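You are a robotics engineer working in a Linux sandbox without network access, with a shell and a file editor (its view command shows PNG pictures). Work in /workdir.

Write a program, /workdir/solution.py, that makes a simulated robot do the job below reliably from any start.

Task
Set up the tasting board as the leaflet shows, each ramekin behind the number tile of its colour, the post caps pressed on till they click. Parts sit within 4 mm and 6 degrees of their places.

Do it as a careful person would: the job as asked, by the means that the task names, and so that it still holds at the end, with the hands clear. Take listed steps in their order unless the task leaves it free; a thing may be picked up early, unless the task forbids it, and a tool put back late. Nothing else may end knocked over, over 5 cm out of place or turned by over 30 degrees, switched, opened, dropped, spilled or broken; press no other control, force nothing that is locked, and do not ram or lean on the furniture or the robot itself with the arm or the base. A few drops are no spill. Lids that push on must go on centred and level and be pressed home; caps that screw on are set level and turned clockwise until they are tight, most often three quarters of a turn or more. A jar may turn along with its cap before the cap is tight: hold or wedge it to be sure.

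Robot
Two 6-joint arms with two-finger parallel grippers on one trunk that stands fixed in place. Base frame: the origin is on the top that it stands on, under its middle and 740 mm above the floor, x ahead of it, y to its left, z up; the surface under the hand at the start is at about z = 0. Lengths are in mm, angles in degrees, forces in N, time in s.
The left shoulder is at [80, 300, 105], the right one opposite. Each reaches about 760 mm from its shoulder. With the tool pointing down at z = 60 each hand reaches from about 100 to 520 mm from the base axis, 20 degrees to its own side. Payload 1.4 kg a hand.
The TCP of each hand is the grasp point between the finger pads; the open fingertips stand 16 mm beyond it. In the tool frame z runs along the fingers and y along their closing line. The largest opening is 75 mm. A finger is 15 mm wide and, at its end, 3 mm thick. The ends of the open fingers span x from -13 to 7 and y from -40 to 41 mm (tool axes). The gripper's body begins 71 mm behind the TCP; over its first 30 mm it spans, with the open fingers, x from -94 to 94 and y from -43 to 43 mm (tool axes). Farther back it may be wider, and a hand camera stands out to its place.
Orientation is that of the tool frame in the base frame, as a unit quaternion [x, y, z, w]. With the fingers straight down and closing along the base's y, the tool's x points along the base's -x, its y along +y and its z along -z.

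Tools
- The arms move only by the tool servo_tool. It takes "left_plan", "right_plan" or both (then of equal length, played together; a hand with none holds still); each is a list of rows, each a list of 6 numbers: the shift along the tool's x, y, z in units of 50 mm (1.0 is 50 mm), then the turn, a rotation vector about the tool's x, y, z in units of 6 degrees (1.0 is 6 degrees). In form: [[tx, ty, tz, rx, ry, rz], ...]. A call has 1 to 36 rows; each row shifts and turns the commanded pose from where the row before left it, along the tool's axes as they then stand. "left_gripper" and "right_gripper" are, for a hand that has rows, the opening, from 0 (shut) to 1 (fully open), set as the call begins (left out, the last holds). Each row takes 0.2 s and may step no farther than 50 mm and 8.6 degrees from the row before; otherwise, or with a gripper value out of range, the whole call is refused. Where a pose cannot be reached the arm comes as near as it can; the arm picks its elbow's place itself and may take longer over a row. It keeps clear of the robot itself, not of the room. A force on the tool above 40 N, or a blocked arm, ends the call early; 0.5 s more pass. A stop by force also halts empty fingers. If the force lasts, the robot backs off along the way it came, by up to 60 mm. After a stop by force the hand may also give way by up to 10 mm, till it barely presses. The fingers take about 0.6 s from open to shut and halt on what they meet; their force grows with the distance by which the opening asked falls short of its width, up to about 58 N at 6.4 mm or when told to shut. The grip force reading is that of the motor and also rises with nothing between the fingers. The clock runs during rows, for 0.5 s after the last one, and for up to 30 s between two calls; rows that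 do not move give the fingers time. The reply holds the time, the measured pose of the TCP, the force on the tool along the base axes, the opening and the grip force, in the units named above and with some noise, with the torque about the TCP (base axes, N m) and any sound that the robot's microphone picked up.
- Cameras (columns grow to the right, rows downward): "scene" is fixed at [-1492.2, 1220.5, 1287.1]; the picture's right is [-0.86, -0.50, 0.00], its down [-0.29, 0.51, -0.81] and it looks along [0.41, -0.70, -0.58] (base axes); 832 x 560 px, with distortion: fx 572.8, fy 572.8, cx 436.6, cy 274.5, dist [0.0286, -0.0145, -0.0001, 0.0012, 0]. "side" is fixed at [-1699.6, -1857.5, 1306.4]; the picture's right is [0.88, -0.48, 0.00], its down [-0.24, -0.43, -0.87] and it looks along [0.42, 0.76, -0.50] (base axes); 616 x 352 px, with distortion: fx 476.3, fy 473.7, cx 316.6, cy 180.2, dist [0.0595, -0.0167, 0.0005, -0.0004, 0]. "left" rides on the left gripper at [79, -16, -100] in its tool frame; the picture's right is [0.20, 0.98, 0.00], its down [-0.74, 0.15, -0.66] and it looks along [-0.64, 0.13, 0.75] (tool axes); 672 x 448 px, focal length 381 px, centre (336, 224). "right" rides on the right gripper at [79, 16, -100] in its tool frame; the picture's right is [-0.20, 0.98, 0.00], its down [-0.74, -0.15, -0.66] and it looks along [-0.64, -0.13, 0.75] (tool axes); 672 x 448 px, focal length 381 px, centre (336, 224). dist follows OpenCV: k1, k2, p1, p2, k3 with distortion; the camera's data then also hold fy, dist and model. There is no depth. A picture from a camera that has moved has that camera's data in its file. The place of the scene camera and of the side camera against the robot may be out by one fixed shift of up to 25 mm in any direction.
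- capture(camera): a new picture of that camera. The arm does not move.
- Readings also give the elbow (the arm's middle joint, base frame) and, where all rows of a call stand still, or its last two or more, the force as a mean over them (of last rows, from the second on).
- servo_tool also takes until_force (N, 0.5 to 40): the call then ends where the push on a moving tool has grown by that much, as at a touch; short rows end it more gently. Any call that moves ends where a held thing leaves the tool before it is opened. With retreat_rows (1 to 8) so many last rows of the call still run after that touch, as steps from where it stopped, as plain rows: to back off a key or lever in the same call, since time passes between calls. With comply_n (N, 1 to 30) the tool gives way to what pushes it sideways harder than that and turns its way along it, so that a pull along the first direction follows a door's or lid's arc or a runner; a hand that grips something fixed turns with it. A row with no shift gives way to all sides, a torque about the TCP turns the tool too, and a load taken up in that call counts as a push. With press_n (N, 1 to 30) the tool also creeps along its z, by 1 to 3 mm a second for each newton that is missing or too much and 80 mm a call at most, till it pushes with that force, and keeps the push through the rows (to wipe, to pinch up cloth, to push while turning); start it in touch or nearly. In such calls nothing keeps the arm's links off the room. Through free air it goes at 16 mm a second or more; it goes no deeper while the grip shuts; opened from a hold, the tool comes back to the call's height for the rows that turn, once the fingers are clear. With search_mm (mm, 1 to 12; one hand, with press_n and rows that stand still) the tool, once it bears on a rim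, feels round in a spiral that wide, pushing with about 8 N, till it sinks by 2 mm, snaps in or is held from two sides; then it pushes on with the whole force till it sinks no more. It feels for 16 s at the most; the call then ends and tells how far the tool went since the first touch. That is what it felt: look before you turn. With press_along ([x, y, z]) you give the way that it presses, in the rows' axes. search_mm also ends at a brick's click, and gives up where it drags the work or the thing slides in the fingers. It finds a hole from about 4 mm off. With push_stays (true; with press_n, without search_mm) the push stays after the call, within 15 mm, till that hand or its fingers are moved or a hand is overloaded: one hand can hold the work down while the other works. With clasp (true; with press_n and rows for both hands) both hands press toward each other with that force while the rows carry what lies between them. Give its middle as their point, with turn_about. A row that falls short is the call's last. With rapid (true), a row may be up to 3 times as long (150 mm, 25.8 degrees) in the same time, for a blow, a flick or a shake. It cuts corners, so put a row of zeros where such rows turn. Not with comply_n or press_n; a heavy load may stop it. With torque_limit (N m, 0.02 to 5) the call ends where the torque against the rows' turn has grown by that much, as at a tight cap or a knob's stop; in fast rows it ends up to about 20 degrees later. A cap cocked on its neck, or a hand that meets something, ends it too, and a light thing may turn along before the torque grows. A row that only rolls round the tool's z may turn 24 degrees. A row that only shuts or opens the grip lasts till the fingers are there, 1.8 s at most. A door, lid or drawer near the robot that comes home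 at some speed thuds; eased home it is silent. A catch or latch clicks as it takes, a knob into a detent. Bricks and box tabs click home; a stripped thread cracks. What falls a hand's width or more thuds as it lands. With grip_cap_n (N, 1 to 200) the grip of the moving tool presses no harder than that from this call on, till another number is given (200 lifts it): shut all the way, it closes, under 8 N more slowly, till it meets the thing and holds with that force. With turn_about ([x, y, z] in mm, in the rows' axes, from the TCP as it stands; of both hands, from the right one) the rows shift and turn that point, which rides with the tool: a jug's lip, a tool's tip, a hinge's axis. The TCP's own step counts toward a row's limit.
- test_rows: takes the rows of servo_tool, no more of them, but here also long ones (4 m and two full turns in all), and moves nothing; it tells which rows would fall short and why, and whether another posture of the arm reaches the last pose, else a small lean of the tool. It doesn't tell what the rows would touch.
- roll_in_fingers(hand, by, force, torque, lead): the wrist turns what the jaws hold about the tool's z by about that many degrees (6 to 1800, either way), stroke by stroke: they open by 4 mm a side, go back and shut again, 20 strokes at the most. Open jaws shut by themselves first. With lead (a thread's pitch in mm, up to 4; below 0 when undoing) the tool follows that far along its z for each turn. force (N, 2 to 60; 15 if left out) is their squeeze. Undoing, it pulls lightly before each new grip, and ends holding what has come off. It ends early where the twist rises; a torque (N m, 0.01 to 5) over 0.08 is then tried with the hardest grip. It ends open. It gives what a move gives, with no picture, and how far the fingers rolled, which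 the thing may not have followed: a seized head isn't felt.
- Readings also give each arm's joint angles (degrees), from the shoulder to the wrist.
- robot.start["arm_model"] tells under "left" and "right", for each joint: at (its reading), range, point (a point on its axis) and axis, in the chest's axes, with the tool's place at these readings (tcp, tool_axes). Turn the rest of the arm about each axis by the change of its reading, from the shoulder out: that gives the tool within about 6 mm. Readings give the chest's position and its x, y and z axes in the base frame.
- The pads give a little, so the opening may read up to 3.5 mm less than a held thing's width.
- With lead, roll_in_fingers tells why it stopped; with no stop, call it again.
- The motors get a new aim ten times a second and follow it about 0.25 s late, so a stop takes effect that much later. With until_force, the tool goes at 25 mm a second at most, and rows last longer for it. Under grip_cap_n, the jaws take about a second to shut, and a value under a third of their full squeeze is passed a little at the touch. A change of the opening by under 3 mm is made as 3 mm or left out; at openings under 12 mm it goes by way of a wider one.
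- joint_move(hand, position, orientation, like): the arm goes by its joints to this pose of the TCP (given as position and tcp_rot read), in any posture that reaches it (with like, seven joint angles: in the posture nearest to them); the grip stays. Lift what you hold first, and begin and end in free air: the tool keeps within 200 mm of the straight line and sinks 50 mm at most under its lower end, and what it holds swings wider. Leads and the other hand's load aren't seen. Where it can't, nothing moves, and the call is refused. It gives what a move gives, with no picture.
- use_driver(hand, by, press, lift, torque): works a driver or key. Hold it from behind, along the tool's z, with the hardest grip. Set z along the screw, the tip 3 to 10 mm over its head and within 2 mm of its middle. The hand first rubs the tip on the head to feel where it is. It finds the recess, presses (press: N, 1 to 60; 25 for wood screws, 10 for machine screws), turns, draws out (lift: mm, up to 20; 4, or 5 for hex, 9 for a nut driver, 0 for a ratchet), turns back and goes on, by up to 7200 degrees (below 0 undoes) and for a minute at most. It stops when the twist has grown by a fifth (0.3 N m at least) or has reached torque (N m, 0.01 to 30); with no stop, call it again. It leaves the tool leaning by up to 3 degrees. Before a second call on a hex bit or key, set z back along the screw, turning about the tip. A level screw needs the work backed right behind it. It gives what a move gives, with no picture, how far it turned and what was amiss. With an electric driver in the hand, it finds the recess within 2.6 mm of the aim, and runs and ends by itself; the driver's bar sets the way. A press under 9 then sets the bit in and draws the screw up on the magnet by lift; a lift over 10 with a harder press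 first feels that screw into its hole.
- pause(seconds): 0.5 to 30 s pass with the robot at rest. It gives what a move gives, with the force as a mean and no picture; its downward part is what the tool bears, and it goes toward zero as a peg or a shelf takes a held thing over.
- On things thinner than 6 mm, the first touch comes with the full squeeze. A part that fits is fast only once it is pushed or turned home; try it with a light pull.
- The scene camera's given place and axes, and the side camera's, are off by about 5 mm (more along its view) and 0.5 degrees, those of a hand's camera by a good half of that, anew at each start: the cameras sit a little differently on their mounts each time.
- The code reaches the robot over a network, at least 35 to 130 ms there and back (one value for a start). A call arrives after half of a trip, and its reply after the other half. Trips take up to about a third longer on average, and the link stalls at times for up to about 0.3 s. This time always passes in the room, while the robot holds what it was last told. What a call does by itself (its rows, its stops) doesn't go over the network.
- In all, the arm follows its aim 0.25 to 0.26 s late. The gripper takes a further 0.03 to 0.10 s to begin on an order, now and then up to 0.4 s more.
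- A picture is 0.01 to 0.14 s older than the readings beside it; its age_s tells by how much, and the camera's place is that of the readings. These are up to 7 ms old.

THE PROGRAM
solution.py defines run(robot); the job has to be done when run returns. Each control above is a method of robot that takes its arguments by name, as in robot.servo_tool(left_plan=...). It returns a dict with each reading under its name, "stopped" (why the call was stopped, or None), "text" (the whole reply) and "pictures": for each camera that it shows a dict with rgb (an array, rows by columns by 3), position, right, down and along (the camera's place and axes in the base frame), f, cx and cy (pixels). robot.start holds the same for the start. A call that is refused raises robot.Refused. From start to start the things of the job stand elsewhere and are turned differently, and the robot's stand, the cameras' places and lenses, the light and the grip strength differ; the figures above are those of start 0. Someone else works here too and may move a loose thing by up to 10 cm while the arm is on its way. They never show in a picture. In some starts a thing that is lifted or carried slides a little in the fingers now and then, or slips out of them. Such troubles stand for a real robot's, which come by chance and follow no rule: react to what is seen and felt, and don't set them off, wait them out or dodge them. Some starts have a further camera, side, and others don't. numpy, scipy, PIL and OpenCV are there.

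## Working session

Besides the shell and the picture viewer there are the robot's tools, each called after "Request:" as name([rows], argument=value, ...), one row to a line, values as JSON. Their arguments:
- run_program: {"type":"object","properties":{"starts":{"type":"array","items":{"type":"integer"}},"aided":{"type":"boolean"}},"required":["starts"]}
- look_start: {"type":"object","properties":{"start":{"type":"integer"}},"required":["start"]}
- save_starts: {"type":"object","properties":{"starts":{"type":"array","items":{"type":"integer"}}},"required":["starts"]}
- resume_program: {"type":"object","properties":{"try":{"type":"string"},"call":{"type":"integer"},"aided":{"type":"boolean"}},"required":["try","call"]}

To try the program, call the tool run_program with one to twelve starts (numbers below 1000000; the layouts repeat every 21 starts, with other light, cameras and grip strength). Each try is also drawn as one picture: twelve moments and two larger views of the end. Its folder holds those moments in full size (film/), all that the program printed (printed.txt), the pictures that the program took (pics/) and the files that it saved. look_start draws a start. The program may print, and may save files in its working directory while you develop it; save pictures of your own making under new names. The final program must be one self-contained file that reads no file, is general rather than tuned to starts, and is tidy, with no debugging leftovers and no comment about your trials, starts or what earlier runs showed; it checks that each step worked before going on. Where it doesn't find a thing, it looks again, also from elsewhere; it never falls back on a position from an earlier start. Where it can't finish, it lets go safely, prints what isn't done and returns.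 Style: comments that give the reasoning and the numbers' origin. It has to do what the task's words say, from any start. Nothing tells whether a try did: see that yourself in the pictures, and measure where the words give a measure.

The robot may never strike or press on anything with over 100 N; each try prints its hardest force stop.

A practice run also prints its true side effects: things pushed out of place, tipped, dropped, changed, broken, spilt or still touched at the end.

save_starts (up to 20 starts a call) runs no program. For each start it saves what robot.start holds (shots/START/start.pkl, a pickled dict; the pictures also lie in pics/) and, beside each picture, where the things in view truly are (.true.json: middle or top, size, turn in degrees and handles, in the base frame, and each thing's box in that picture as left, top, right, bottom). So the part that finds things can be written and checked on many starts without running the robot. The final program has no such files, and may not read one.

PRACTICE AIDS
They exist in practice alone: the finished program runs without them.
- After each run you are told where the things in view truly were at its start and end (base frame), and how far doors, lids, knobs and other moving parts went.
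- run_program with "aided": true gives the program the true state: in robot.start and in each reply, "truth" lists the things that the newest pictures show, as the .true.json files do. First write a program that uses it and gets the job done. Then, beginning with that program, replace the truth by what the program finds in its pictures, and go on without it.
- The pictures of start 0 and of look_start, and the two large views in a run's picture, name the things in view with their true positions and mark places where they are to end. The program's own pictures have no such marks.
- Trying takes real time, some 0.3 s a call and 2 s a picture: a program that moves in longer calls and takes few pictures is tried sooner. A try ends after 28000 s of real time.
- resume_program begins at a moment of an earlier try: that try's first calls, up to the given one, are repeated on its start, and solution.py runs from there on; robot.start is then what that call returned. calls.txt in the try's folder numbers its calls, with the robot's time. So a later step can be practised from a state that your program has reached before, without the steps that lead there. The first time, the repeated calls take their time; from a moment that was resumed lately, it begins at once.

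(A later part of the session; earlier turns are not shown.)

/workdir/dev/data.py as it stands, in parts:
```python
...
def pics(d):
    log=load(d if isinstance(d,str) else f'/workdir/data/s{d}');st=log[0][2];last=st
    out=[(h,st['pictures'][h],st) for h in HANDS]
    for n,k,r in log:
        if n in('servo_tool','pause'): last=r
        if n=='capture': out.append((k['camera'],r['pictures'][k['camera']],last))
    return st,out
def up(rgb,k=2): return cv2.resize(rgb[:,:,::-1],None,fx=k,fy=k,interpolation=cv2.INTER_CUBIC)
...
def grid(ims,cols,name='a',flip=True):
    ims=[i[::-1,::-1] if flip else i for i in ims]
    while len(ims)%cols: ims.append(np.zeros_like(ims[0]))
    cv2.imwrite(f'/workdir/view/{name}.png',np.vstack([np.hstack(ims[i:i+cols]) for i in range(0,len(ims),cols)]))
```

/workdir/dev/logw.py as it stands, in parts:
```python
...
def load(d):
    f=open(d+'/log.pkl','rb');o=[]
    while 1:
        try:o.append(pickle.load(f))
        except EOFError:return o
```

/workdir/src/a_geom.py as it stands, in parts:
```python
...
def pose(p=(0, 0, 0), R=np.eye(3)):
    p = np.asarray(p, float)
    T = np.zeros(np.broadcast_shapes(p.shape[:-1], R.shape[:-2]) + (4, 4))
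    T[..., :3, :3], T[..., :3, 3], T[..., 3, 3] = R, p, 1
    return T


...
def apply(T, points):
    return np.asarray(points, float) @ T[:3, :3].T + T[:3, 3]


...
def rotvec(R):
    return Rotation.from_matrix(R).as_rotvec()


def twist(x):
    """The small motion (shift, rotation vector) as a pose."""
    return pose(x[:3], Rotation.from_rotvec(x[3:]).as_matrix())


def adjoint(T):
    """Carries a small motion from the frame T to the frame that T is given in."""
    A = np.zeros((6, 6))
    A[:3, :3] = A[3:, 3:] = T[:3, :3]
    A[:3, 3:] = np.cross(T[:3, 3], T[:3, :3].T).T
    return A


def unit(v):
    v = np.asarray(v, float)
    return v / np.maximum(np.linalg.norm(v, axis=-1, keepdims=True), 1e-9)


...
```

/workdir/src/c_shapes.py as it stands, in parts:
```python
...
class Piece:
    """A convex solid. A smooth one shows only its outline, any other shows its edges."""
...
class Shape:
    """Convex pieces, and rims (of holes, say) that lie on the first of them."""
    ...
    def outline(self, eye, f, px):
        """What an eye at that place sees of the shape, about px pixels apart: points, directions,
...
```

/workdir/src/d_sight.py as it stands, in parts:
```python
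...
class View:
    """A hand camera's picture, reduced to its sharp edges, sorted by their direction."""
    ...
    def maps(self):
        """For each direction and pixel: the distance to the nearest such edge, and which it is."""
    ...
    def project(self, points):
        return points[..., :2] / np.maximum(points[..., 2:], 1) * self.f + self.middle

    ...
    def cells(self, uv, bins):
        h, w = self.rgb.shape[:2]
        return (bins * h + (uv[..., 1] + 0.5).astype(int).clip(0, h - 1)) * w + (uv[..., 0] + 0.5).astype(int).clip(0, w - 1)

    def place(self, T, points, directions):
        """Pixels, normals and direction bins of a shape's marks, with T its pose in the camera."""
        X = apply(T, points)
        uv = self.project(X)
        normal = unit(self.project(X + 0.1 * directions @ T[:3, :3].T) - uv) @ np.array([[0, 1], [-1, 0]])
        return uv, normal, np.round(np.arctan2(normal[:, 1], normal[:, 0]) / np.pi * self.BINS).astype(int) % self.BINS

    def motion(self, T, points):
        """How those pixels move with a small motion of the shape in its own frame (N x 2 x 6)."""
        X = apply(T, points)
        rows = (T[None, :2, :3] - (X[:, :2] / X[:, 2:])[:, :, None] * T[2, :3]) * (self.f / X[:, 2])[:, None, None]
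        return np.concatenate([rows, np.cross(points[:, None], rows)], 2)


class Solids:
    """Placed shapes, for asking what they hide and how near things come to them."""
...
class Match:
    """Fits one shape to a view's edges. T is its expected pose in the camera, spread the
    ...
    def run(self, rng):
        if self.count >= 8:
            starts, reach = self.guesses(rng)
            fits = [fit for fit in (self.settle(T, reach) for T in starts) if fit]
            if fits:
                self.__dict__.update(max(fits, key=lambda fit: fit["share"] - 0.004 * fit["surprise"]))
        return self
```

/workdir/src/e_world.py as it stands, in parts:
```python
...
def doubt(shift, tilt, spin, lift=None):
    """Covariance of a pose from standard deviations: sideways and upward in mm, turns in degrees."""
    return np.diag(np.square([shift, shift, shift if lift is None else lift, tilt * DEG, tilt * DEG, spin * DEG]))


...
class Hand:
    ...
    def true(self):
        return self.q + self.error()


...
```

```bash
cd /workdir; cat src/e_world.py; cat solution.py; cat dev/logw.py dev/data.py dev/t5.py dev/truth.py
```

```text
from d_sight import *
from b_arm import Arm


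# ---------------------------------------------------------------- knowing where everything is

def doubt(shift, tilt, spin, lift=None):
    """Covariance of a pose from standard deviations: sideways and upward in mm, turns in degrees."""
    return np.diag(np.square([shift, shift, shift if lift is None else lift, tilt * DEG, tilt * DEG, spin * DEG]))


class Thing:
    """Something with a pose T relative to its parent (None for the table), refined by the filter."""

    def __init__(self, kind, T, parent=None, shape=None):
        self.kind, self.T, self.parent, self.shape = kind, T, parent, shape or SHAPES.get(kind)
        self.slots, self.colour = None, None


class Hand:
    """The true pose of a tool: its joint readings plus errors that the filter learns. Each joint
    has an offset, a sag per N m of load, some backlash, and a remainder that changes as it moves."""

    kind, parent = "hand", None
    SIGMAS = np.array([[2.0] * 6, [0.12] * 6, [0.15] * 6, [0.09] * 6]) * DEG

    def __init__(self, arm):
        self.arm, self.name, self.chain = arm, arm.hand, arm.chain
        self.errors, self.play = np.zeros((4, 6)), np.zeros(6)
        self.q, self.width = arm.q.copy(), arm.width

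    def factors(self, q):
        load = self.chain.weight(q) - [0, 5, 5, 0, 0, 0]  # the usual load is part of the offset
        return np.array([np.ones(6), load, self.play, np.ones(6)])

    def error(self):
        return (self.errors * self.factors(self.q)).sum(0)

    def true(self):
        return self.q + self.error()


class World:
    """One Kalman filter over both arms' errors, both cameras' mounts and the poses of all things."""

    def __init__(self, arms, start):
        self.P, self.things, self.hands = np.zeros((0, 0)), [], {}
        self.rng = np.random.default_rng(1)
        for name, arm in arms.items():
            hand = self.hands[name] = Hand(arm)
            hand.slots = self.grow(np.diag(Hand.SIGMAS.ravel() ** 2))
            hand.mount = inv(arm.chain.fk(arm.q)) @ View(start["pictures"][name], name).told
            hand.camera = self.add(Thing("camera", hand.mount.copy(), hand), doubt(2.5, 0.35, 0.35))

    def grow(self, spread):
        n, k = len(self.P), len(spread)
        self.P = np.block([[self.P, np.zeros((n, k))], [np.zeros((k, n)), spread]])
        return np.arange(n, n + k)

    def add(self, thing, spread):
        if thing.slots is None:
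            thing.slots = self.grow(spread)
        self.reset(thing, spread)
        self.things.append(thing)
        return thing

    def reset(self, thing, spread):
        self.P[thing.slots], self.P[:, thing.slots] = 0, 0
        self.loosen(thing, spread)

    def loosen(self, thing, spread):
        self.P[np.ix_(thing.slots, thing.slots)] += spread

    def all(self, kind):
        return [t for t in self.things if t.kind == kind]

    def where(self, thing):
        if thing is None:
            return np.eye(4)
        return thing.chain.fk(thing.true()) if thing.kind == "hand" else self.where(thing.parent) @ thing.T

    def sensitivity(self, thing):
        """How the thing moves about the base's origin with each of the filter's unknowns."""
        if thing is None:
            return np.zeros((6, len(self.P)))
        S = self.sensitivity(thing.parent)
        if thing.kind == "hand":
            S[:, thing.slots] = np.tile(thing.chain.screws(thing.true()), 4) * thing.factors(thing.q).ravel()
        else:
            S[:, thing.slots] = adjoint(self.where(thing))
        return S

    def between(self, frame, thing):
        """The thing's pose in that frame, and how it moves, in its own axes, with the unknowns."""
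        T = self.where(thing)
        return inv(self.where(frame)) @ T, adjoint(inv(T)) @ (self.sensitivity(thing) - self.sensitivity(frame))

    def attach(self, thing, parent):
        """From now on the thing moves with that parent; where it is, and how surely, stays."""
        thing.T, H = self.between(parent, thing)
        thing.parent = parent
        self.P[thing.slots] = H @ self.P
        self.P[:, thing.slots] = self.P @ H.T

    def correct(self, change):
        for hand in self.hands.values():
            hand.errors += change[hand.slots].reshape(4, 6)
        for thing in self.things:
            thing.T = thing.T @ twist(change[thing.slots])

    def measure(self, frame, thing, T, information, pull=np.zeros(6)):
        """Takes in that the thing was found at T in that frame."""
        total = np.zeros(len(self.P))
        for _ in range(2):
            expected, H = self.between(frame, thing)
            step = inv(expected) @ T
            gain = self.P @ H.T @ np.linalg.inv(information @ H @ self.P @ H.T + np.eye(6))
            change = gain @ (information @ (np.append(step[:3, 3], rotvec(step[:3, :3])) + H @ total) + pull) - total
            self.correct(change)
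            total += change
        self.P -= gain @ information @ H @ self.P
        self.P = (self.P + self.P.T) / 2

    def moved(self, hand, q, play=None):
        """New joint readings: backlash follows the motion, and the remainder is partly forgotten."""
        step = q - hand.q
        hand.play = (hand.play + step / (0.15 * DEG)).clip(-1, 1) if play is None else play
        keep = np.exp(-np.abs(step) / (8 * DEG) - np.abs(step).max() / (30 * DEG) - 0.02)
        slots = hand.slots[18:]
        hand.errors[3] *= keep
        self.P[slots] *= keep[:, None]
        self.P[:, slots] *= keep
        self.P[slots, slots] += (1 - keep ** 2) * Hand.SIGMAS[3] ** 2
        hand.q = q.copy()

    def placed(self, without=()):
        return [(t, t.shape, self.where(t)) for t in self.things if t.shape and t not in without]

    def body(self, hand, q=None, width=None):
        """The shapes of a hand and its arm, at true joint angles q."""
        q = hand.true() if q is None else q
        T, half = hand.chain.fk(q), (hand.width if width is None else width) / 2
        return [(hand, FINGERS[side], T @ pose([0, side * half, 0])) for side in (-1, 1)] + [(hand, PALM, T)]

    def match(self, view, thing, spread=0, hidden_by=None):
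        """Looks for the thing in the view, where and as widely as the filter expects it."""
        camera = self.hands[view.hand].camera
        T, H = self.between(camera, thing)
        back = inv(self.where(camera))
        if hidden_by is None:
            hidden_by = self.placed([thing]) + [b for h in self.hands.values() for b in self.body(h)]
        others = Solids([(owner, shape, back @ U) for owner, shape, U in hidden_by])
        return Match(view, thing.shape, T, H @ self.P @ H.T + spread, others).run(self.rng)

    def accept(self, view, thing, match):
        self.measure(self.hands[view.hand].camera, thing, match.T, match.information, match.pull)
import sys; sys.path[:0]=['/workdir/dev','/workdir/src']
from b_arm import *
from logw import Log
def run(robot):
    robot=Log(robot)
    A={h:Arm(robot,h) for h in HANDS}
    def go(a,T,cart=False,**k):
        q=a.chain.ik(T)
        if cart:
            T0=a.chain.fk(a.q);n=4
            path=[a.chain.ik(pose(T0[:3,3]+(T[:3,3]-T0[:3,3])*(i+1)/n,T0[:3,:3]@Rotation.from_rotvec(rotvec(T0[:3,:3].T@T[:3,:3])*(i+1)/n).as_matrix())) for i in range(n)]
        else: path=np.linspace(a.q,q,int(np.abs(q-a.q).max()/DEG/5)+2)[1:]
        q0=a.q.copy()
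        r=a.follow(path,**k)
        robot.note('mv',dict(h=a.hand,q0=q0,prev=path[-2] if len(path)>1 else q0,want=q,q=a.q.copy(),aim=a.aim.copy()))

    for h in HANDS:
        a=A[h];T=a.chain.fk(a.q)
        d=unit((T[:3,3]-a.chain.base)*[1,1,0]);y=np.arctan2(d[1],d[0])
        T1=pose([*T[:2,3],165],turn(2,y)@turn(1,-8*DEG)@turn(2,-y)@T[:3,:3]);go(a,T1,True)
        go(a,pose(a.chain.base+[240,0,195],pointing(0,15*DEG)))
        a.grip(3)
    for h,s in (('left',1),('right',-1)):
        a=A[h]
        for p,y,pi in (((300,200,200),-35,22),((300,120,190),-5,15),((230,130,170),-75,5),((200,260,170),-15,6),((250,380,180),30,12),((290,310,200),0,22)):
            go(a,pose([p[0],s*p[1],p[2]],pointing(s*y*DEG,pi*DEG)))
            robot.capture(camera=h)
import pickle,numpy as np
class Log:
    def __init__(s,robot):
        s.r=robot;s.start=robot.start;s.Refused=robot.Refused;s.f=open('log.pkl','wb');s.n=0;pickle.dump(('start',{},robot.start),s.f)
    def __getattr__(s,n):
        def call(**k):
            r=getattr(s.r,n)(**k);s.n+=1;pickle.dump((n,k,r),s.f);s.f.flush();return r
        return call
    def note(s,k,v): pickle.dump(('note',k,v),s.f);s.f.flush()
def load(d):
    f=open(d+'/log.pkl','rb');o=[]
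    while 1:
        try:o.append(pickle.load(f))
        except EOFError:return o
import sys;sys.path.insert(0,'/workdir/src')
from d_sight import *
from logw import load
def pics(d):
    log=load(d if isinstance(d,str) else f'/workdir/data/s{d}');st=log[0][2];last=st
    out=[(h,st['pictures'][h],st) for h in HANDS]
    for n,k,r in log:
        if n in('servo_tool','pause'): last=r
        if n=='capture': out.append((k['camera'],r['pictures'][k['camera']],last))
    return st,out
def up(rgb,k=2): return cv2.resize(rgb[:,:,::-1],None,fx=k,fy=k,interpolation=cv2.INTER_CUBIC)
def dots(im,uv,c,k=2):
    for u in np.round((uv+.5)*k-.5).astype(int):
        if 0<=u[1]<im.shape[0] and 0<=u[0]<im.shape[1]: im[u[1]:u[1]+max(1,k//2),u[0]:u[0]+max(1,k//2)]=c
def grid(ims,cols,name='a',flip=True):
    ims=[i[::-1,::-1] if flip else i for i in ims]
    while len(ims)%cols: ims.append(np.zeros_like(ims[0]))
    cv2.imwrite(f'/workdir/view/{name}.png',np.vstack([np.hstack(ims[i:i+cols]) for i in range(0,len(ims),cols)]))
from data import *
ims=[]
for s,i in((0,0),(0,1),(0,3),(0,13),(3,5),(14,8)):
    st,P=pics(s);h,p,r=P[i];v=View(p,h);c=Chain(st,h)
    T=pose(r[h+'_position'],Rotation.from_quat(r[h+'_tcp_rot']).as_matrix());M=inv(v.told)@T;w=r[h+'_gripper_width'];print(w)
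    im=up((np.clip(v.rgb/255.,0,1)**.6*255).astype(np.uint8),1)
    for sh,U in [(FINGERS[k],M@pose([0,k*w/2,0])) for k in(-1,1)]+[(PALM,M)]:
        pts,d,l,pc=sh.outline(inv(U)[:3,3],381,3);dots(im,v.project(apply(U,pts)),(0,255,0),1)
    ims.append(im)
grid(ims,3)
import json,glob,pickle
def truth(s):
    out=[]
    for f in sorted(glob.glob(f'/workdir/shots/{s}/pics/*.true.json')):
        for t in json.load(open(f))['things']:
            if not any(o['name']==t['name'] and o['centre']==t['centre'] for o in out): out.append(t)
    return out
if __name__=='__main__':
    for s in range(21):
        st=pickle.load(open(f'/workdir/shots/{s}/start.pkl','rb'))
        print('==',s,[k for k in ('scene','side','left','right') if k in st['pictures']], st['left_position'],st['right_position'], st['pictures']['scene']['position'], st['pictures']['scene']['rgb'].shape, st['pictures']['left']['rgb'].shape, st['pictures']['left']['f'])
        T=truth(s)
        for n in sorted(set(t['name'] for t in T)):
            L=[t for t in T if t['name']==n]
            print('  ',n,L[0]['size'],L[0]['foot_top_z'],' '.join('(%d,%d,%d|%d)'%(*t['centre'],t['yaw']) for t in L))
```

```bash
cd /workdir; ls runs; ls runs/005_start0 runs/005_start0/pics | head -80; cat dev/mont.py dev/crop.py; ls start0/pics; python3 - <<'E'
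import json
d=json.load(open('/workdir/shots/0/pics/000_left.true.json'))
print(json.dumps(d)[:2500])
E
```

```text
003_start0
004_start0
005_start0
006_start0
007_start0
007_start1
007_start10
007_start2
007_start3
007_start4
007_start5
007_start6
007_start7
007_start8
007_start9
008_start11
008_start12
008_start13
008_start14
008_start15
008_start16
008_start17
008_start18
008_start19
008_start20
runs/005_start0:
calls.txt
film
film.png
log.pkl
pics
printed.txt
solution.py

runs/005_start0/pics:
000_left.json
000_left.png
000_right.json
000_right.png
000_scene.json
000_scene.png
000_side.json
000_side.png
008_left.json
008_left.png
011_right.json
011_right.png
013_left.json
013_left.png
015_right.json
015_right.png
018_left.json
018_left.png
020_right.json
020_right.png
022_left.json
022_left.png
025_right.json
025_right.png
029_right.json
029_right.png
030_left.json
030_left.png
032_right.json
032_right.png
033_left.json
033_left.png
036_right.json
036_right.png
037_left.json
037_left.png
042_right.json
042_right.png
044_right.json
044_right.png
047_right.json
047_right.png
049_right.json
049_right.png
052_right.json
052_right.png
054_right.json
054_right.png
057_right.json
057_right.png
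059_right.json
059_right.png
062_right.json
062_right.png
064_right.json
064_right.png
067_right.json
067_right.png
069_right.json
069_right.png
071_right.json
071_right.png
074_right.json
074_right.png
078_left.json
078_left.png
080_left.json
080_left.png
082_left.json
082_left.png
import cv2,sys,numpy as np
def mont(files,out='/workdir/view/a.png',cols=2,sc=1.0,flip=True):
    ims=[]
    for f in files:
        im=cv2.imread(f)
        if flip and ('left' in f or 'right' in f): im=im[::-1,::-1].copy()
        im=cv2.resize(im,(int(672*sc),int(448*sc)),interpolation=cv2.INTER_AREA if sc<1 else cv2.INTER_CUBIC)
        cv2.putText(im,f.split('/')[-1][:-4],(3,14),0,0.5,(0,255,255),1)
        ims.append(im)
    while len(ims)%cols: ims.append(np.zeros_like(ims[0]))
    cv2.imwrite(out,np.vstack([np.hstack(ims[i:i+cols]) for i in range(0,len(ims),cols)]))
if __name__=='__main__':
    mont(sys.argv[4:],'/workdir/view/'+sys.argv[1]+'.png',int(sys.argv[2]),float(sys.argv[3]))
import cv2,sys,numpy as np
def crops(L,out,cols=3,size=(500,500)):
    ims=[]
    for f,x,y,w in L:
        im=cv2.imread(f)[::-1,::-1] if isinstance(f,str) else f
        h=w*size[1]/size[0];k=size[0]/w
        im=cv2.warpAffine(np.ascontiguousarray(im),np.float32([[k,0,-(x-w/2)*k],[0,k,-(y-h/2)*k]]),size,flags=cv2.INTER_CUBIC)
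        if isinstance(f,str):cv2.putText(im,f.split('/')[-1][:-4],(3,14),0,0.5,(0,255,255),1)
        ims.append(im)
    while len(ims)%cols: ims.append(np.zeros_like(ims[0]))
    cv2.imwrite('/workdir/view/'+out+'.png',np.vstack([np.hstack(ims[i:i+cols]) for i in range(0,len(ims),cols)]))
000_left.json
000_left.png
000_right.json
000_right.png
000_scene.json
000_scene.png
000_side.json
000_side.png
{"time_s": 0.0, "things": [{"name": "tasting board", "centre": [449.0, 32.0, 12.0], "size": [348.0, 140.0, 24.0], "yaw": -82.0, "tilt": 0, "foot_top_z": [0.0, 24.0], "box": [0, 0, 205, 203]}, {"name": "tasting ramekin", "centre": [483.0, 275.0, 17.0], "size": [54.0, 54.0, 34.0], "yaw": -99.0, "tilt": 0, "foot_top_z": [0.0, 34.0], "box": [248, 156, 335, 248]}, {"name": "number tile", "centre": [250.0, 114.0, 23.0], "size": [40.0, 6.0, 36.0], "yaw": -98.0, "tilt": 0, "foot_top_z": [5.0, 41.0]}, {"name": "tasting spoon", "centre": [441.0, -375.0, 70.0], "size": [24.0, 8.0, 131.0], "yaw": -59.0, "tilt": 0, "foot_top_z": [5.0, 136.0]}, {"name": "tasting ramekin", "centre": [398.0, 273.0, 17.0], "size": [54.0, 54.0, 34.0], "yaw": -71.0, "tilt": 0, "foot_top_z": [0.0, 34.0], "box": [256, 13, 368, 142]}, {"name": "number tile", "centre": [229.0, -28.0, 23.0], "size": [40.0, 6.0, 36.0], "yaw": -98.0, "tilt": 0, "foot_top_z": [5.0, 41.0]}, {"name": "tasting spoon", "centre": [493.0, -345.0, 70.0], "size": [24.0, 8.0, 131.0], "yaw": -59.0, "tilt": 0, "foot_top_z": [5.0, 136.0]}, {"name": "tasting ramekin", "centre": [460.0, 357.0, 17.0], "size": [54.0, 54.0, 34.0], "yaw": -81.0, "tilt": 0, "foot_top_z": [0.0, 34.0], "box": [381, 153, 473, 247]}, {"name": "number tile", "centre": [260.0, 185.0, 23.0], "size": [40.0, 6.0, 36.0], "yaw": -98.0, "tilt": 0, "foot_top_z": [5.0, 41.0]}, {"name":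 "tasting spoon", "centre": [544.0, -314.0, 70.0], "size": [24.0, 8.0, 131.0], "yaw": -59.0, "tilt": 0, "foot_top_z": [5.0, 136.0]}, {"name": "tasting ramekin", "centre": [333.0, 373.0, 17.0], "size": [54.0, 54.0, 34.0], "yaw": -88.0, "tilt": 0, "foot_top_z": [0.0, 34.0], "box": [495, 0, 653, 65]}, {"name": "number tile", "centre": [239.0, 43.0, 23.0], "size": [40.0, 6.0, 36.0], "yaw": -98.0, "tilt": 0, "foot_top_z": [5.0, 41.0]}, {"name": "tasting spoon", "centre": [596.0, -284.0, 70.0], "size": [24.0, 8.0, 131.0], "yaw": -59.0, "tilt": 0, "foot_top_z": [5.0, 136.0]}, {"name": "rail post", "centre": [441.0, -183.0, 49.0], "size": [20.0, 20.0, 86.0], "yaw": -87.0, "tilt": 0, "foot_top_z": [6.0, 92.0]}, {"name": "rail post", "centre": [512.0, -179.0, 49.0], "size": [20.0, 20.0, 86.0], "yaw": -87.0, "tilt": 0, "foot_top_z": [6.0, 92.0]}, {"name": "spoon rail", "centre": [343.0, 16.0, 6.0], "size": [344.0, 24.0, 12.0], "yaw": -84.0, "tilt": 0, "foot_top_z": [0.0, 12.0]}]}
```

```bash
cd /workdir/dev; cat > v1.py <<'E'
from data import *
import sys
s=sys.argv[1]; s=int(s) if s.isdigit() else s
st,P=pics(s)
idx=[int(a) for a in sys.argv[4:]] or range(len(P))
k=float(sys.argv[3])
ims=[cv2.resize(P[i][1]['rgb'][:,:,::-1],None,fx=k,fy=k,interpolation=cv2.INTER_AREA if k<1 else cv2.INTER_CUBIC) for i in idx]
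grid(ims,int(sys.argv[2]))
print(len(P))
E
python3 v1.py 0 4 0.7
```

```text
14
```

View /workdir/view/a.png

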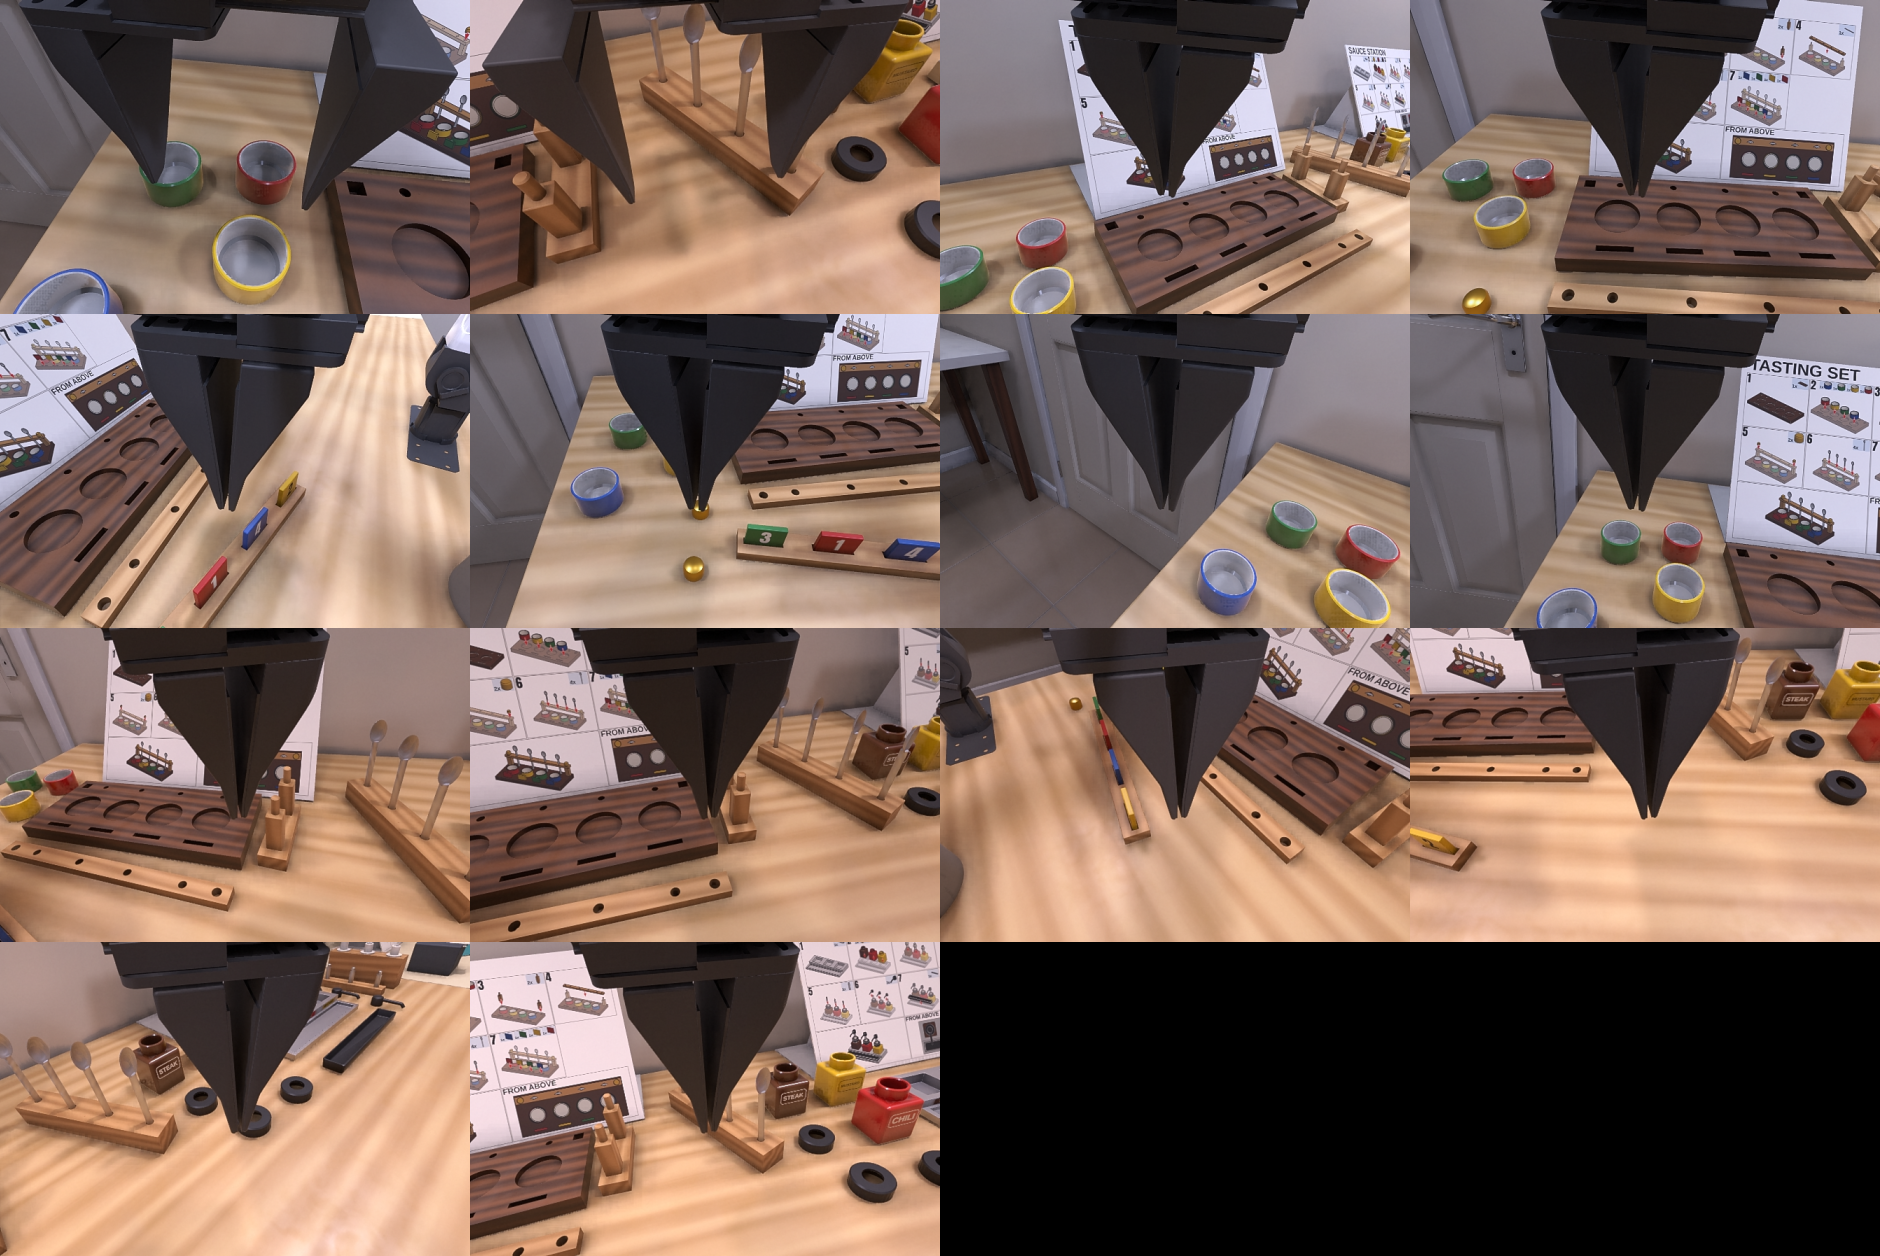

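```bash
cd /workdir/dev; cat > t6.py <<'E'
from data import *
st,P=pics('/workdir/runs/005_start0')
for i,(h,p,r) in enumerate(P): print(i,h,r[h+'_gripper_width'],end='; ')
ims=[]
for i in (3,5,7,9):
    h,p,r=P[i]
    ims.append(up((np.clip(p['rgb']/255.,0,1)**.5*255).astype(np.uint8),1.4))
grid(ims,2)
E
python3 t6.py
```

```text
0 left 75.1; 1 right 75.1; 2 left 75.1; 3 right 75.1; 4 left 49.9; 5 right 49.9; 6 left 24.9; 7 right 24.9; 8 left 0.0; 9 right 0.0; 10 right 75.1; 11 left 75.1; 12 right 75.1; 13 left 75.1; 14 right 75.1; 15 left 75.1; 16 right 75.1; 17 right 75.1; 18 right 75.1; 19 right 75.1; 20 right 75.1; 21 right 75.1; 22 right 75.1; 23 right 75.1; 24 right 75.1; 25 right 75.1; 26 right 75.1; 27 right 75.1; 28 right 75.1; 29 right 75.1; 30 left 75.1; 31 left 75.1; 32 left 75.1; 33 left 75.1; 34 left 75.1; 35 left 75.1; 36 left 75.1; 37 left 75.1; 38 left 75.1; 39 left 75.1; 
```

View /workdir/view/a.png

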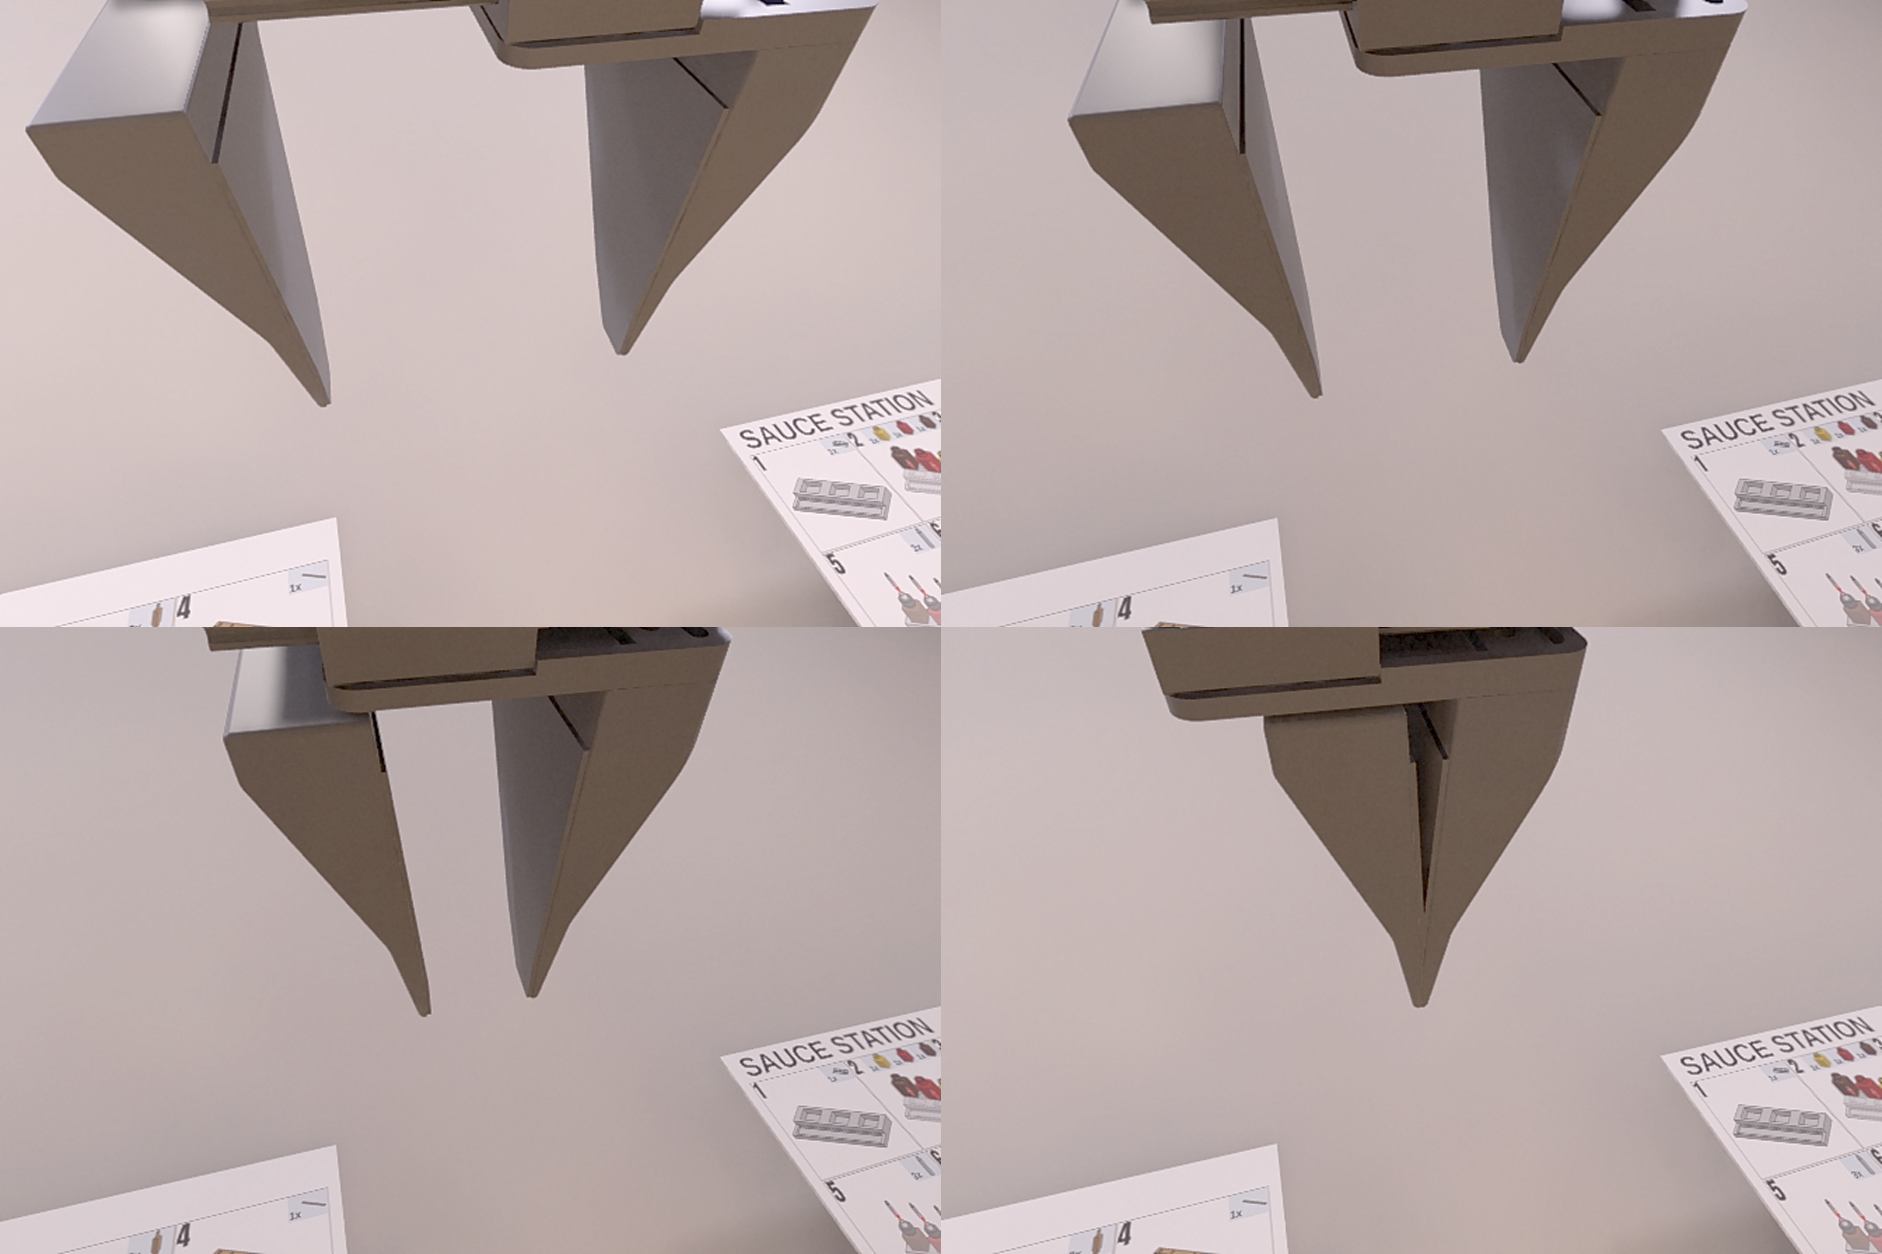

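```bash
cd /workdir/dev; cat > t7.py <<'E'
from data import *
st,P=pics('/workdir/runs/005_start0')
h,p,r=P[3];v=View(p,h)
T=pose(r[h+'_position'],Rotation.from_quat(r[h+'_tcp_rot']).as_matrix());M=inv(T)@v.told
off={75:(0,0),50:(941,0),25:(0,627),0:(941,627)}
def tri(side,obs):
    A=[];b=[]
    for w,(x,y) in obs.items():
        x=(941-1-(x-off[w][0])+.5)/1.4-.5;y=(627-1-(y-off[w][1])+.5)/1.4-.5
        d=M[:3,:3]@unit([(x-336)/381,(y-224)/381,1]);o=M[:3,3]-[0,side*w/2,0]
        Q=np.eye(3)-np.outer(d,d);A.append(Q);b.append(Q@o)
    return np.linalg.lstsq(np.vstack(A),np.hstack(b),rcond=None)[0].round(1)
print('+ root outer',tri(1,{75:(26,128),50:(1068,121),25:(224,738)}))
print('+ root inner',tri(1,{75:(183,112),50:(1222,103),0:(1408,707)}))
print('+ shoulder',tri(1,{75:(58,178),50:(1092,168),25:(241,786),0:(1274,775)}))
print('+ knee',tri(1,{75:(270,343),50:(1272,333),25:(390,949),0:(1393,940)}))
print('+ tip',tri(1,{75:(322,406),50:(1314,397),25:(423,1015),0:(1415,1005)}))
print('+ notch',tri(1,{75:(216,163),50:(1243,153),25:(384,771),0:(1414,762)}))
print('- shoulder',tri(-1,{75:(812,122),50:(1692,130),25:(686,764),0:(1556,768)}))
print('- knee',tri(-1,{75:(670,287),50:(1562,290),25:(568,925),0:(1450,932)}))
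print('- tip',tri(-1,{75:(628,352),50:(1524,360),25:(537,995),0:(1426,1005)}))
print('- backtip',tri(-1,{75:(604,328),50:(1501,334),25:(517,968)}))
print('- notch',tri(-1,{75:(727,107),50:(1600,114),25:(587,749),0:(1447,758)}))
print('- rack lower far',tri(-1,{75:(503,64),50:(1362,72),25:(335,708),0:(1178,717)}))
print('- rack upper far',tri(-1,{75:(497,45),50:(1356,53),25:(328,688),0:(1166,695)}))
print('- rack out',tri(-1,{75:(878,5),50:(1747,8),25:(730,640),0:(1587,645)}))
print('- block',tri(-1,{75:(700,28),50:(1562,35),25:(535,669),0:(1381,678)}))
print('+ rack',tri(1,{50:(1150,22),25:(210,648)}))
E
python3 t7.py; python3 - <<'E'
import sys;sys.path[:0]=['/workdir/dev']
from data import *
ims=[]
st,P=pics('/workdir/runs/005_start0')
for i in (2,4,6,8):
    h,p,r=P[i]
    ims.append(up((np.clip(p['rgb']/255.,0,1)**.5*255).astype(np.uint8),1))
grid(ims,2)
E
```

```text
+ root outer [  3.9  23.9 -63.3]
+ root inner [  7.9   2.9 -65.8]
+ shoulder [  6.1  23.  -57.1]
+ knee [  5.6   6.1 -15.1]
+ tip [ 5.6  1.  11.2]
+ notch [  6.6   2.2 -57. ]
- shoulder [  4.8 -23.5 -51.1]
- knee [  5.7  -7.2 -14. ]
- tip [ 7.1 -1.9  9. ]
- backtip [-5.9 -1.  14.2]
- notch [  6.2  -3.9 -56.7]
- rack lower far [  2.8  33.7 -65.5]
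- rack upper far [  1.9  34.4 -68. ]
- rack out [  5.5 -23.5 -70.9]
- block [  7.1   6.1 -70. ]
+ rack [-4285.8   984.2  1416. ]
```

View /workdir/view/a.png

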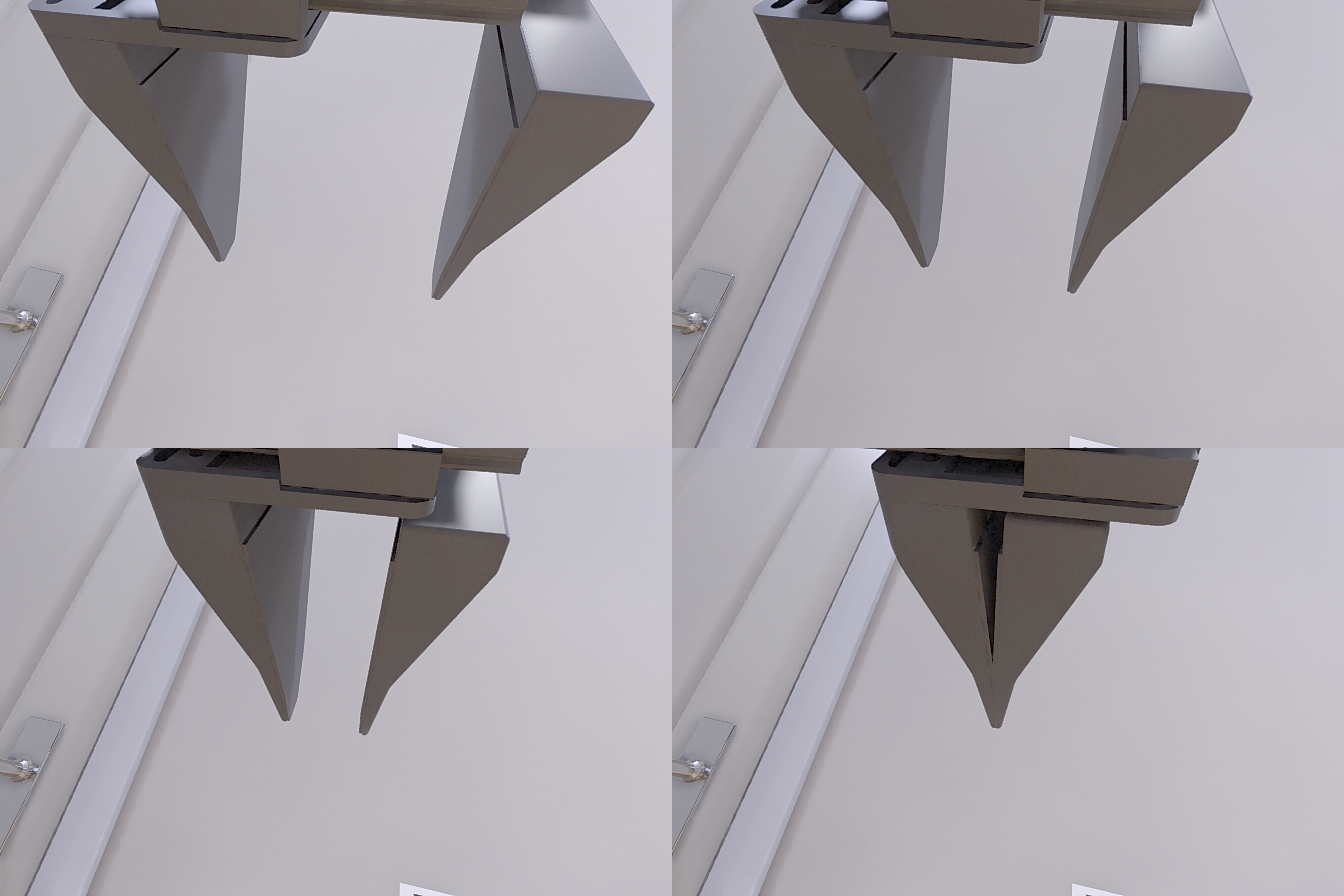

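```bash
cd /workdir/dev; cat > shapefit.py <<'E'
from data import *
from scipy.spatial import cKDTree
def fit(make,p,groups,free,reaches=(6,4,3,2,1.5,1.3,1.3),prior=3.0,verbose=True):
    """groups: dict(spread,X,obs=[(view,A,B,key,others)]); pose in camera = A@X@B; make(p)->{key:Shape}"""
    p=dict(p);p0=dict(p)
    for reach in reaches:
        S=make(p);D=[make({**p,k:p[k]+.15}) for k in free];n=len(free)
        H=np.eye(n)/prior**2;g=np.array([p0[k]-p[k] for k in free])/prior**2;back=[];hits=cnt=0;res=[]
        for G in groups:
            A_=np.zeros((n+6,n+6));b_=np.zeros(n+6)
            for v,A,B,key,others in G['obs']:
                T=A@G['X']@B
                m=Match(v,S[key],T,np.eye(6),others(S,G) if callable(others) else others)
                if m.count<8: continue
                uv,nrm,bins=v.place(T,m.points,m.directions)
                to=v.points[v.maps()[1].ravel()[v.cells(uv,bins)]]-uv;miss=(to*nrm).sum(1)
                w=(1-(miss/reach)**2).clip(0)**2*(np.linalg.norm(to,axis=1)<reach+1.5)
                hits+=((w>0)&(abs(miss)<1)).sum();cnt+=len(w);res+=list(miss[w>0])
                w/=.4**2+.25**2*np.bincount(m.lines,w)[m.lines]
                J=np.zeros((len(uv),n+6));J[:,n:]=np.einsum('ni,nij->nj',nrm,v.motion(T,m.points))@adjoint(inv(B))
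                for k,d in enumerate(D):
                    pts,dr,_,_=d[key].outline(inv(T)[:3,3],v.f,.8)
                    dr=dr*np.sign(dr@[.31,.57,.76])[:,None];d0=m.directions*np.sign(m.directions@[.31,.57,.76])[:,None]
                    j=cKDTree(np.hstack([pts,3*dr])).query(np.hstack([m.points,3*d0]))[1]
                    q=pts[j]+dr[j]*((m.points-pts[j])*dr[j]).sum(1)[:,None]
                    J[:,k]=(((v.project(apply(T,q))-uv)*nrm).sum(1)/.15)*(np.linalg.norm(q-m.points,axis=1)<.6)
                A_+=J.T@(J*w[:,None]);b_+=J.T@(w*miss)
            tr=np.linalg.inv(G['spread']);x=np.append(G['X'][:3,3],rotvec(G['X'][:3,:3]))
            A_[n:,n:]+=tr;b_[n:]-=tr@x
            K=np.linalg.inv(A_[n:,n:]);H+=A_[:n,:n]-A_[:n,n:]@K@A_[n:,:n];g=g+b_[:n]-A_[:n,n:]@K@b_[n:]
            back.append((K,b_[n:],A_[n:,:n]))
        dp=np.linalg.solve(H,g) if n else np.zeros(0)
        for k,d in zip(free,dp): p[k]+=d
        for G,(K,b,C) in zip(groups,back): G['X']=G['X']@twist(K@(b-C@dp))
        if verbose: print(reach,'share %.2f rms %.2f'%(hits/cnt,np.std(res)))
    if n: print(' '.join('%s=%.2f(%.2f)'%(k,p[k],s) for k,s in zip(free,np.sqrt(np.diag(np.linalg.inv(H))))))
    return p
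def draw(im,v,shape,T,others,k=1):
    m=Match(v,shape,T,np.eye(6),others)
    if not m.count: return
    uv,nrm,bins=v.place(T,m.points,m.directions)
    to=v.points[v.maps()[1].ravel()[v.cells(uv,bins)]]-uv;hit=(abs((to*nrm).sum(1))<1)&(np.linalg.norm(to,axis=1)<2.8)
    for u,h in zip((uv+.5)*k-.5,hit): cv2.circle(im,tuple(int(a) for a in np.round(u*8)),int(8*max(.6,k*.3)),(0,255,0) if h else (0,0,255),-1,cv2.LINE_AA,3)
def bright(v,k=1,g=.6): return up((np.clip(v.rgb/255.,0,1)**g*255).astype(np.uint8),k)
E
cat > t8.py <<'E'
from shapefit import *
from e_world import doubt
def make(p):
    def fin(side):
        sl=(p['xb']-p['xk'])/(p['zs']-p['zk'])
        inner=lambda z:max(0,p['in']*(p['zi']-z)/(p['zi']-p['zs']))
        tip=[(p['x'],0,p['zt']),(p['x'],p['tt'],p['zt']),(p['xt'],0,p['zt']),(p['xt'],p['tt'],p['zt'])]
        knee=[(x,y,p['zk']) for x in(p['x'],p['xk']) for y in(inner(p['zk']),p['tk'])]
        sh=[(x,y,p['zs']) for x in(p['x'],p['xb']) for y in(p['in'],p['ts'])]
        root=[(x,y,p['zr']) for x in(p['x'],p['xb']) for y in(p['ir'],p['tr'])]
        return Shape([Piece(np.array(c)*[1,side,1]) for c in(tip+knee,knee+sh+root)])
    return {s:fin(s) for s in(-1,1)}
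p={'x':7,'zt':16,'tt':2.3,'xt':-3.7,'zk':-11,'xk':-26.7,'tk':6.7,'zs':-52,'xb':-62,'ts':23.3,'in':3,'zi':16,'zr':-63,'ir':4,'tr':24}
groups=[]
RACK=box((-5,9),(-34,25),(-75,-62))
def others(h,w,A,side):
    s=1 if h=='right' else -1
    def f(S,G): 
        M=A@G['X']
        return Solids([(0,S[-side],M@pose([0,-side*w/2,0])),(0,Shape([box((-5,9),sorted((s*(35-w/2),s*(-25-w/2))),(-75,-62))]),M)])
    return f
for s in ['/workdir/runs/005_start0']+list(range(1,21)):
    st,P=pics(s)
    for h in HANDS:
        L=[x for x in P if x[0]==h];L=L[1:5] if isinstance(s,str) else [L[0],L[5]]
        obs=[]
        for _,pic,r in L:
            v=View(pic,h);T=pose(st[h+'_position'],Rotation.from_quat(st[h+'_tcp_rot']).as_matrix());A=inv(View(st['pictures'][h],h).told)@T;w=r[h+'_gripper_width']
            obs+=[(v,A,pose([0,k*w/2,0]),k,others(h,w,A,k)) for k in(-1,1)]
        groups.append(dict(X=np.eye(4),spread=adjoint(inv(A))@doubt(2,.3,.3)@adjoint(inv(A)).T,obs=obs,A=A))
for G in groups:
    v,A,B,k,o=G['obs'][0];S=make(p);both=Shape([Piece(apply(ob[2],pc.corners)) for ob in G['obs'][:2] for pc in S[ob[3]].pieces])
    m=Match(v,both,A,G['spread'],Solids([])).run(np.random.default_rng(0));G['X']=inv(A)@m.T
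p=fit(make,p,groups,[k for k in p if k!='zi'],(8,6,4,3,2,1.5,1.3))
X=np.array([np.append(U[:3,3],rotvec(U[:3,:3])/DEG) for U in[inv(G['A']@G['X']@inv(G['A'])) for G in groups]]);print(X[:2].round(2));print(X[::2].mean(0).round(2),X[1::2].mean(0).round(2),X.std(0).round(2))
ims=[];S=make(p)
for G,i in((groups[1],0),(groups[1],4),(groups[0],2),(groups[8],2)):
    v=G['obs'][i][0];im=bright(v,1.4)
    for v,A,B,k,o in G['obs'][i:i+2]: draw(im,v,S[k],A@G['X']@B,o(S,G),1.4)
    ims.append(im)
grid(ims,2)
E
time OMP_NUM_THREADS=1 python3 t8.py
```

```text
8 share 0.56 rms 2.04
6 share 0.56 rms 1.72
4 share 0.57 rms 1.28
3 share 0.60 rms 1.01
2 share 0.61 rms 0.75
1.5 share 0.63 rms 0.61
1.3 share 0.65 rms 0.53
x=5.94(0.30) zt=20.80(0.23) tt=2.86(0.02) xt=-6.09(0.32) zk=-6.19(0.25) xk=-30.66(0.32) tk=7.50(0.03) zs=-45.08(0.23) xb=-62.56(0.33) ts=23.25(0.02) in=2.87(0.01) zr=-56.71(0.23) ir=4.70(0.01) tr=24.78(0.01)
[[-2.58 -1.99  4.21  0.42 -0.3  -0.03]
 [ 0.37 -4.45  3.54  0.6   0.02 -0.23]]
[ 0.18 -2.81  2.87  0.34 -0.19  0.05] [-1.55 -2.41  3.31  0.49  0.25  0.04] [1.9  1.7  3.01 0.33 0.31 0.16]
real	0m33.438s
user	0m29.777s
sys	0m4.035s
```

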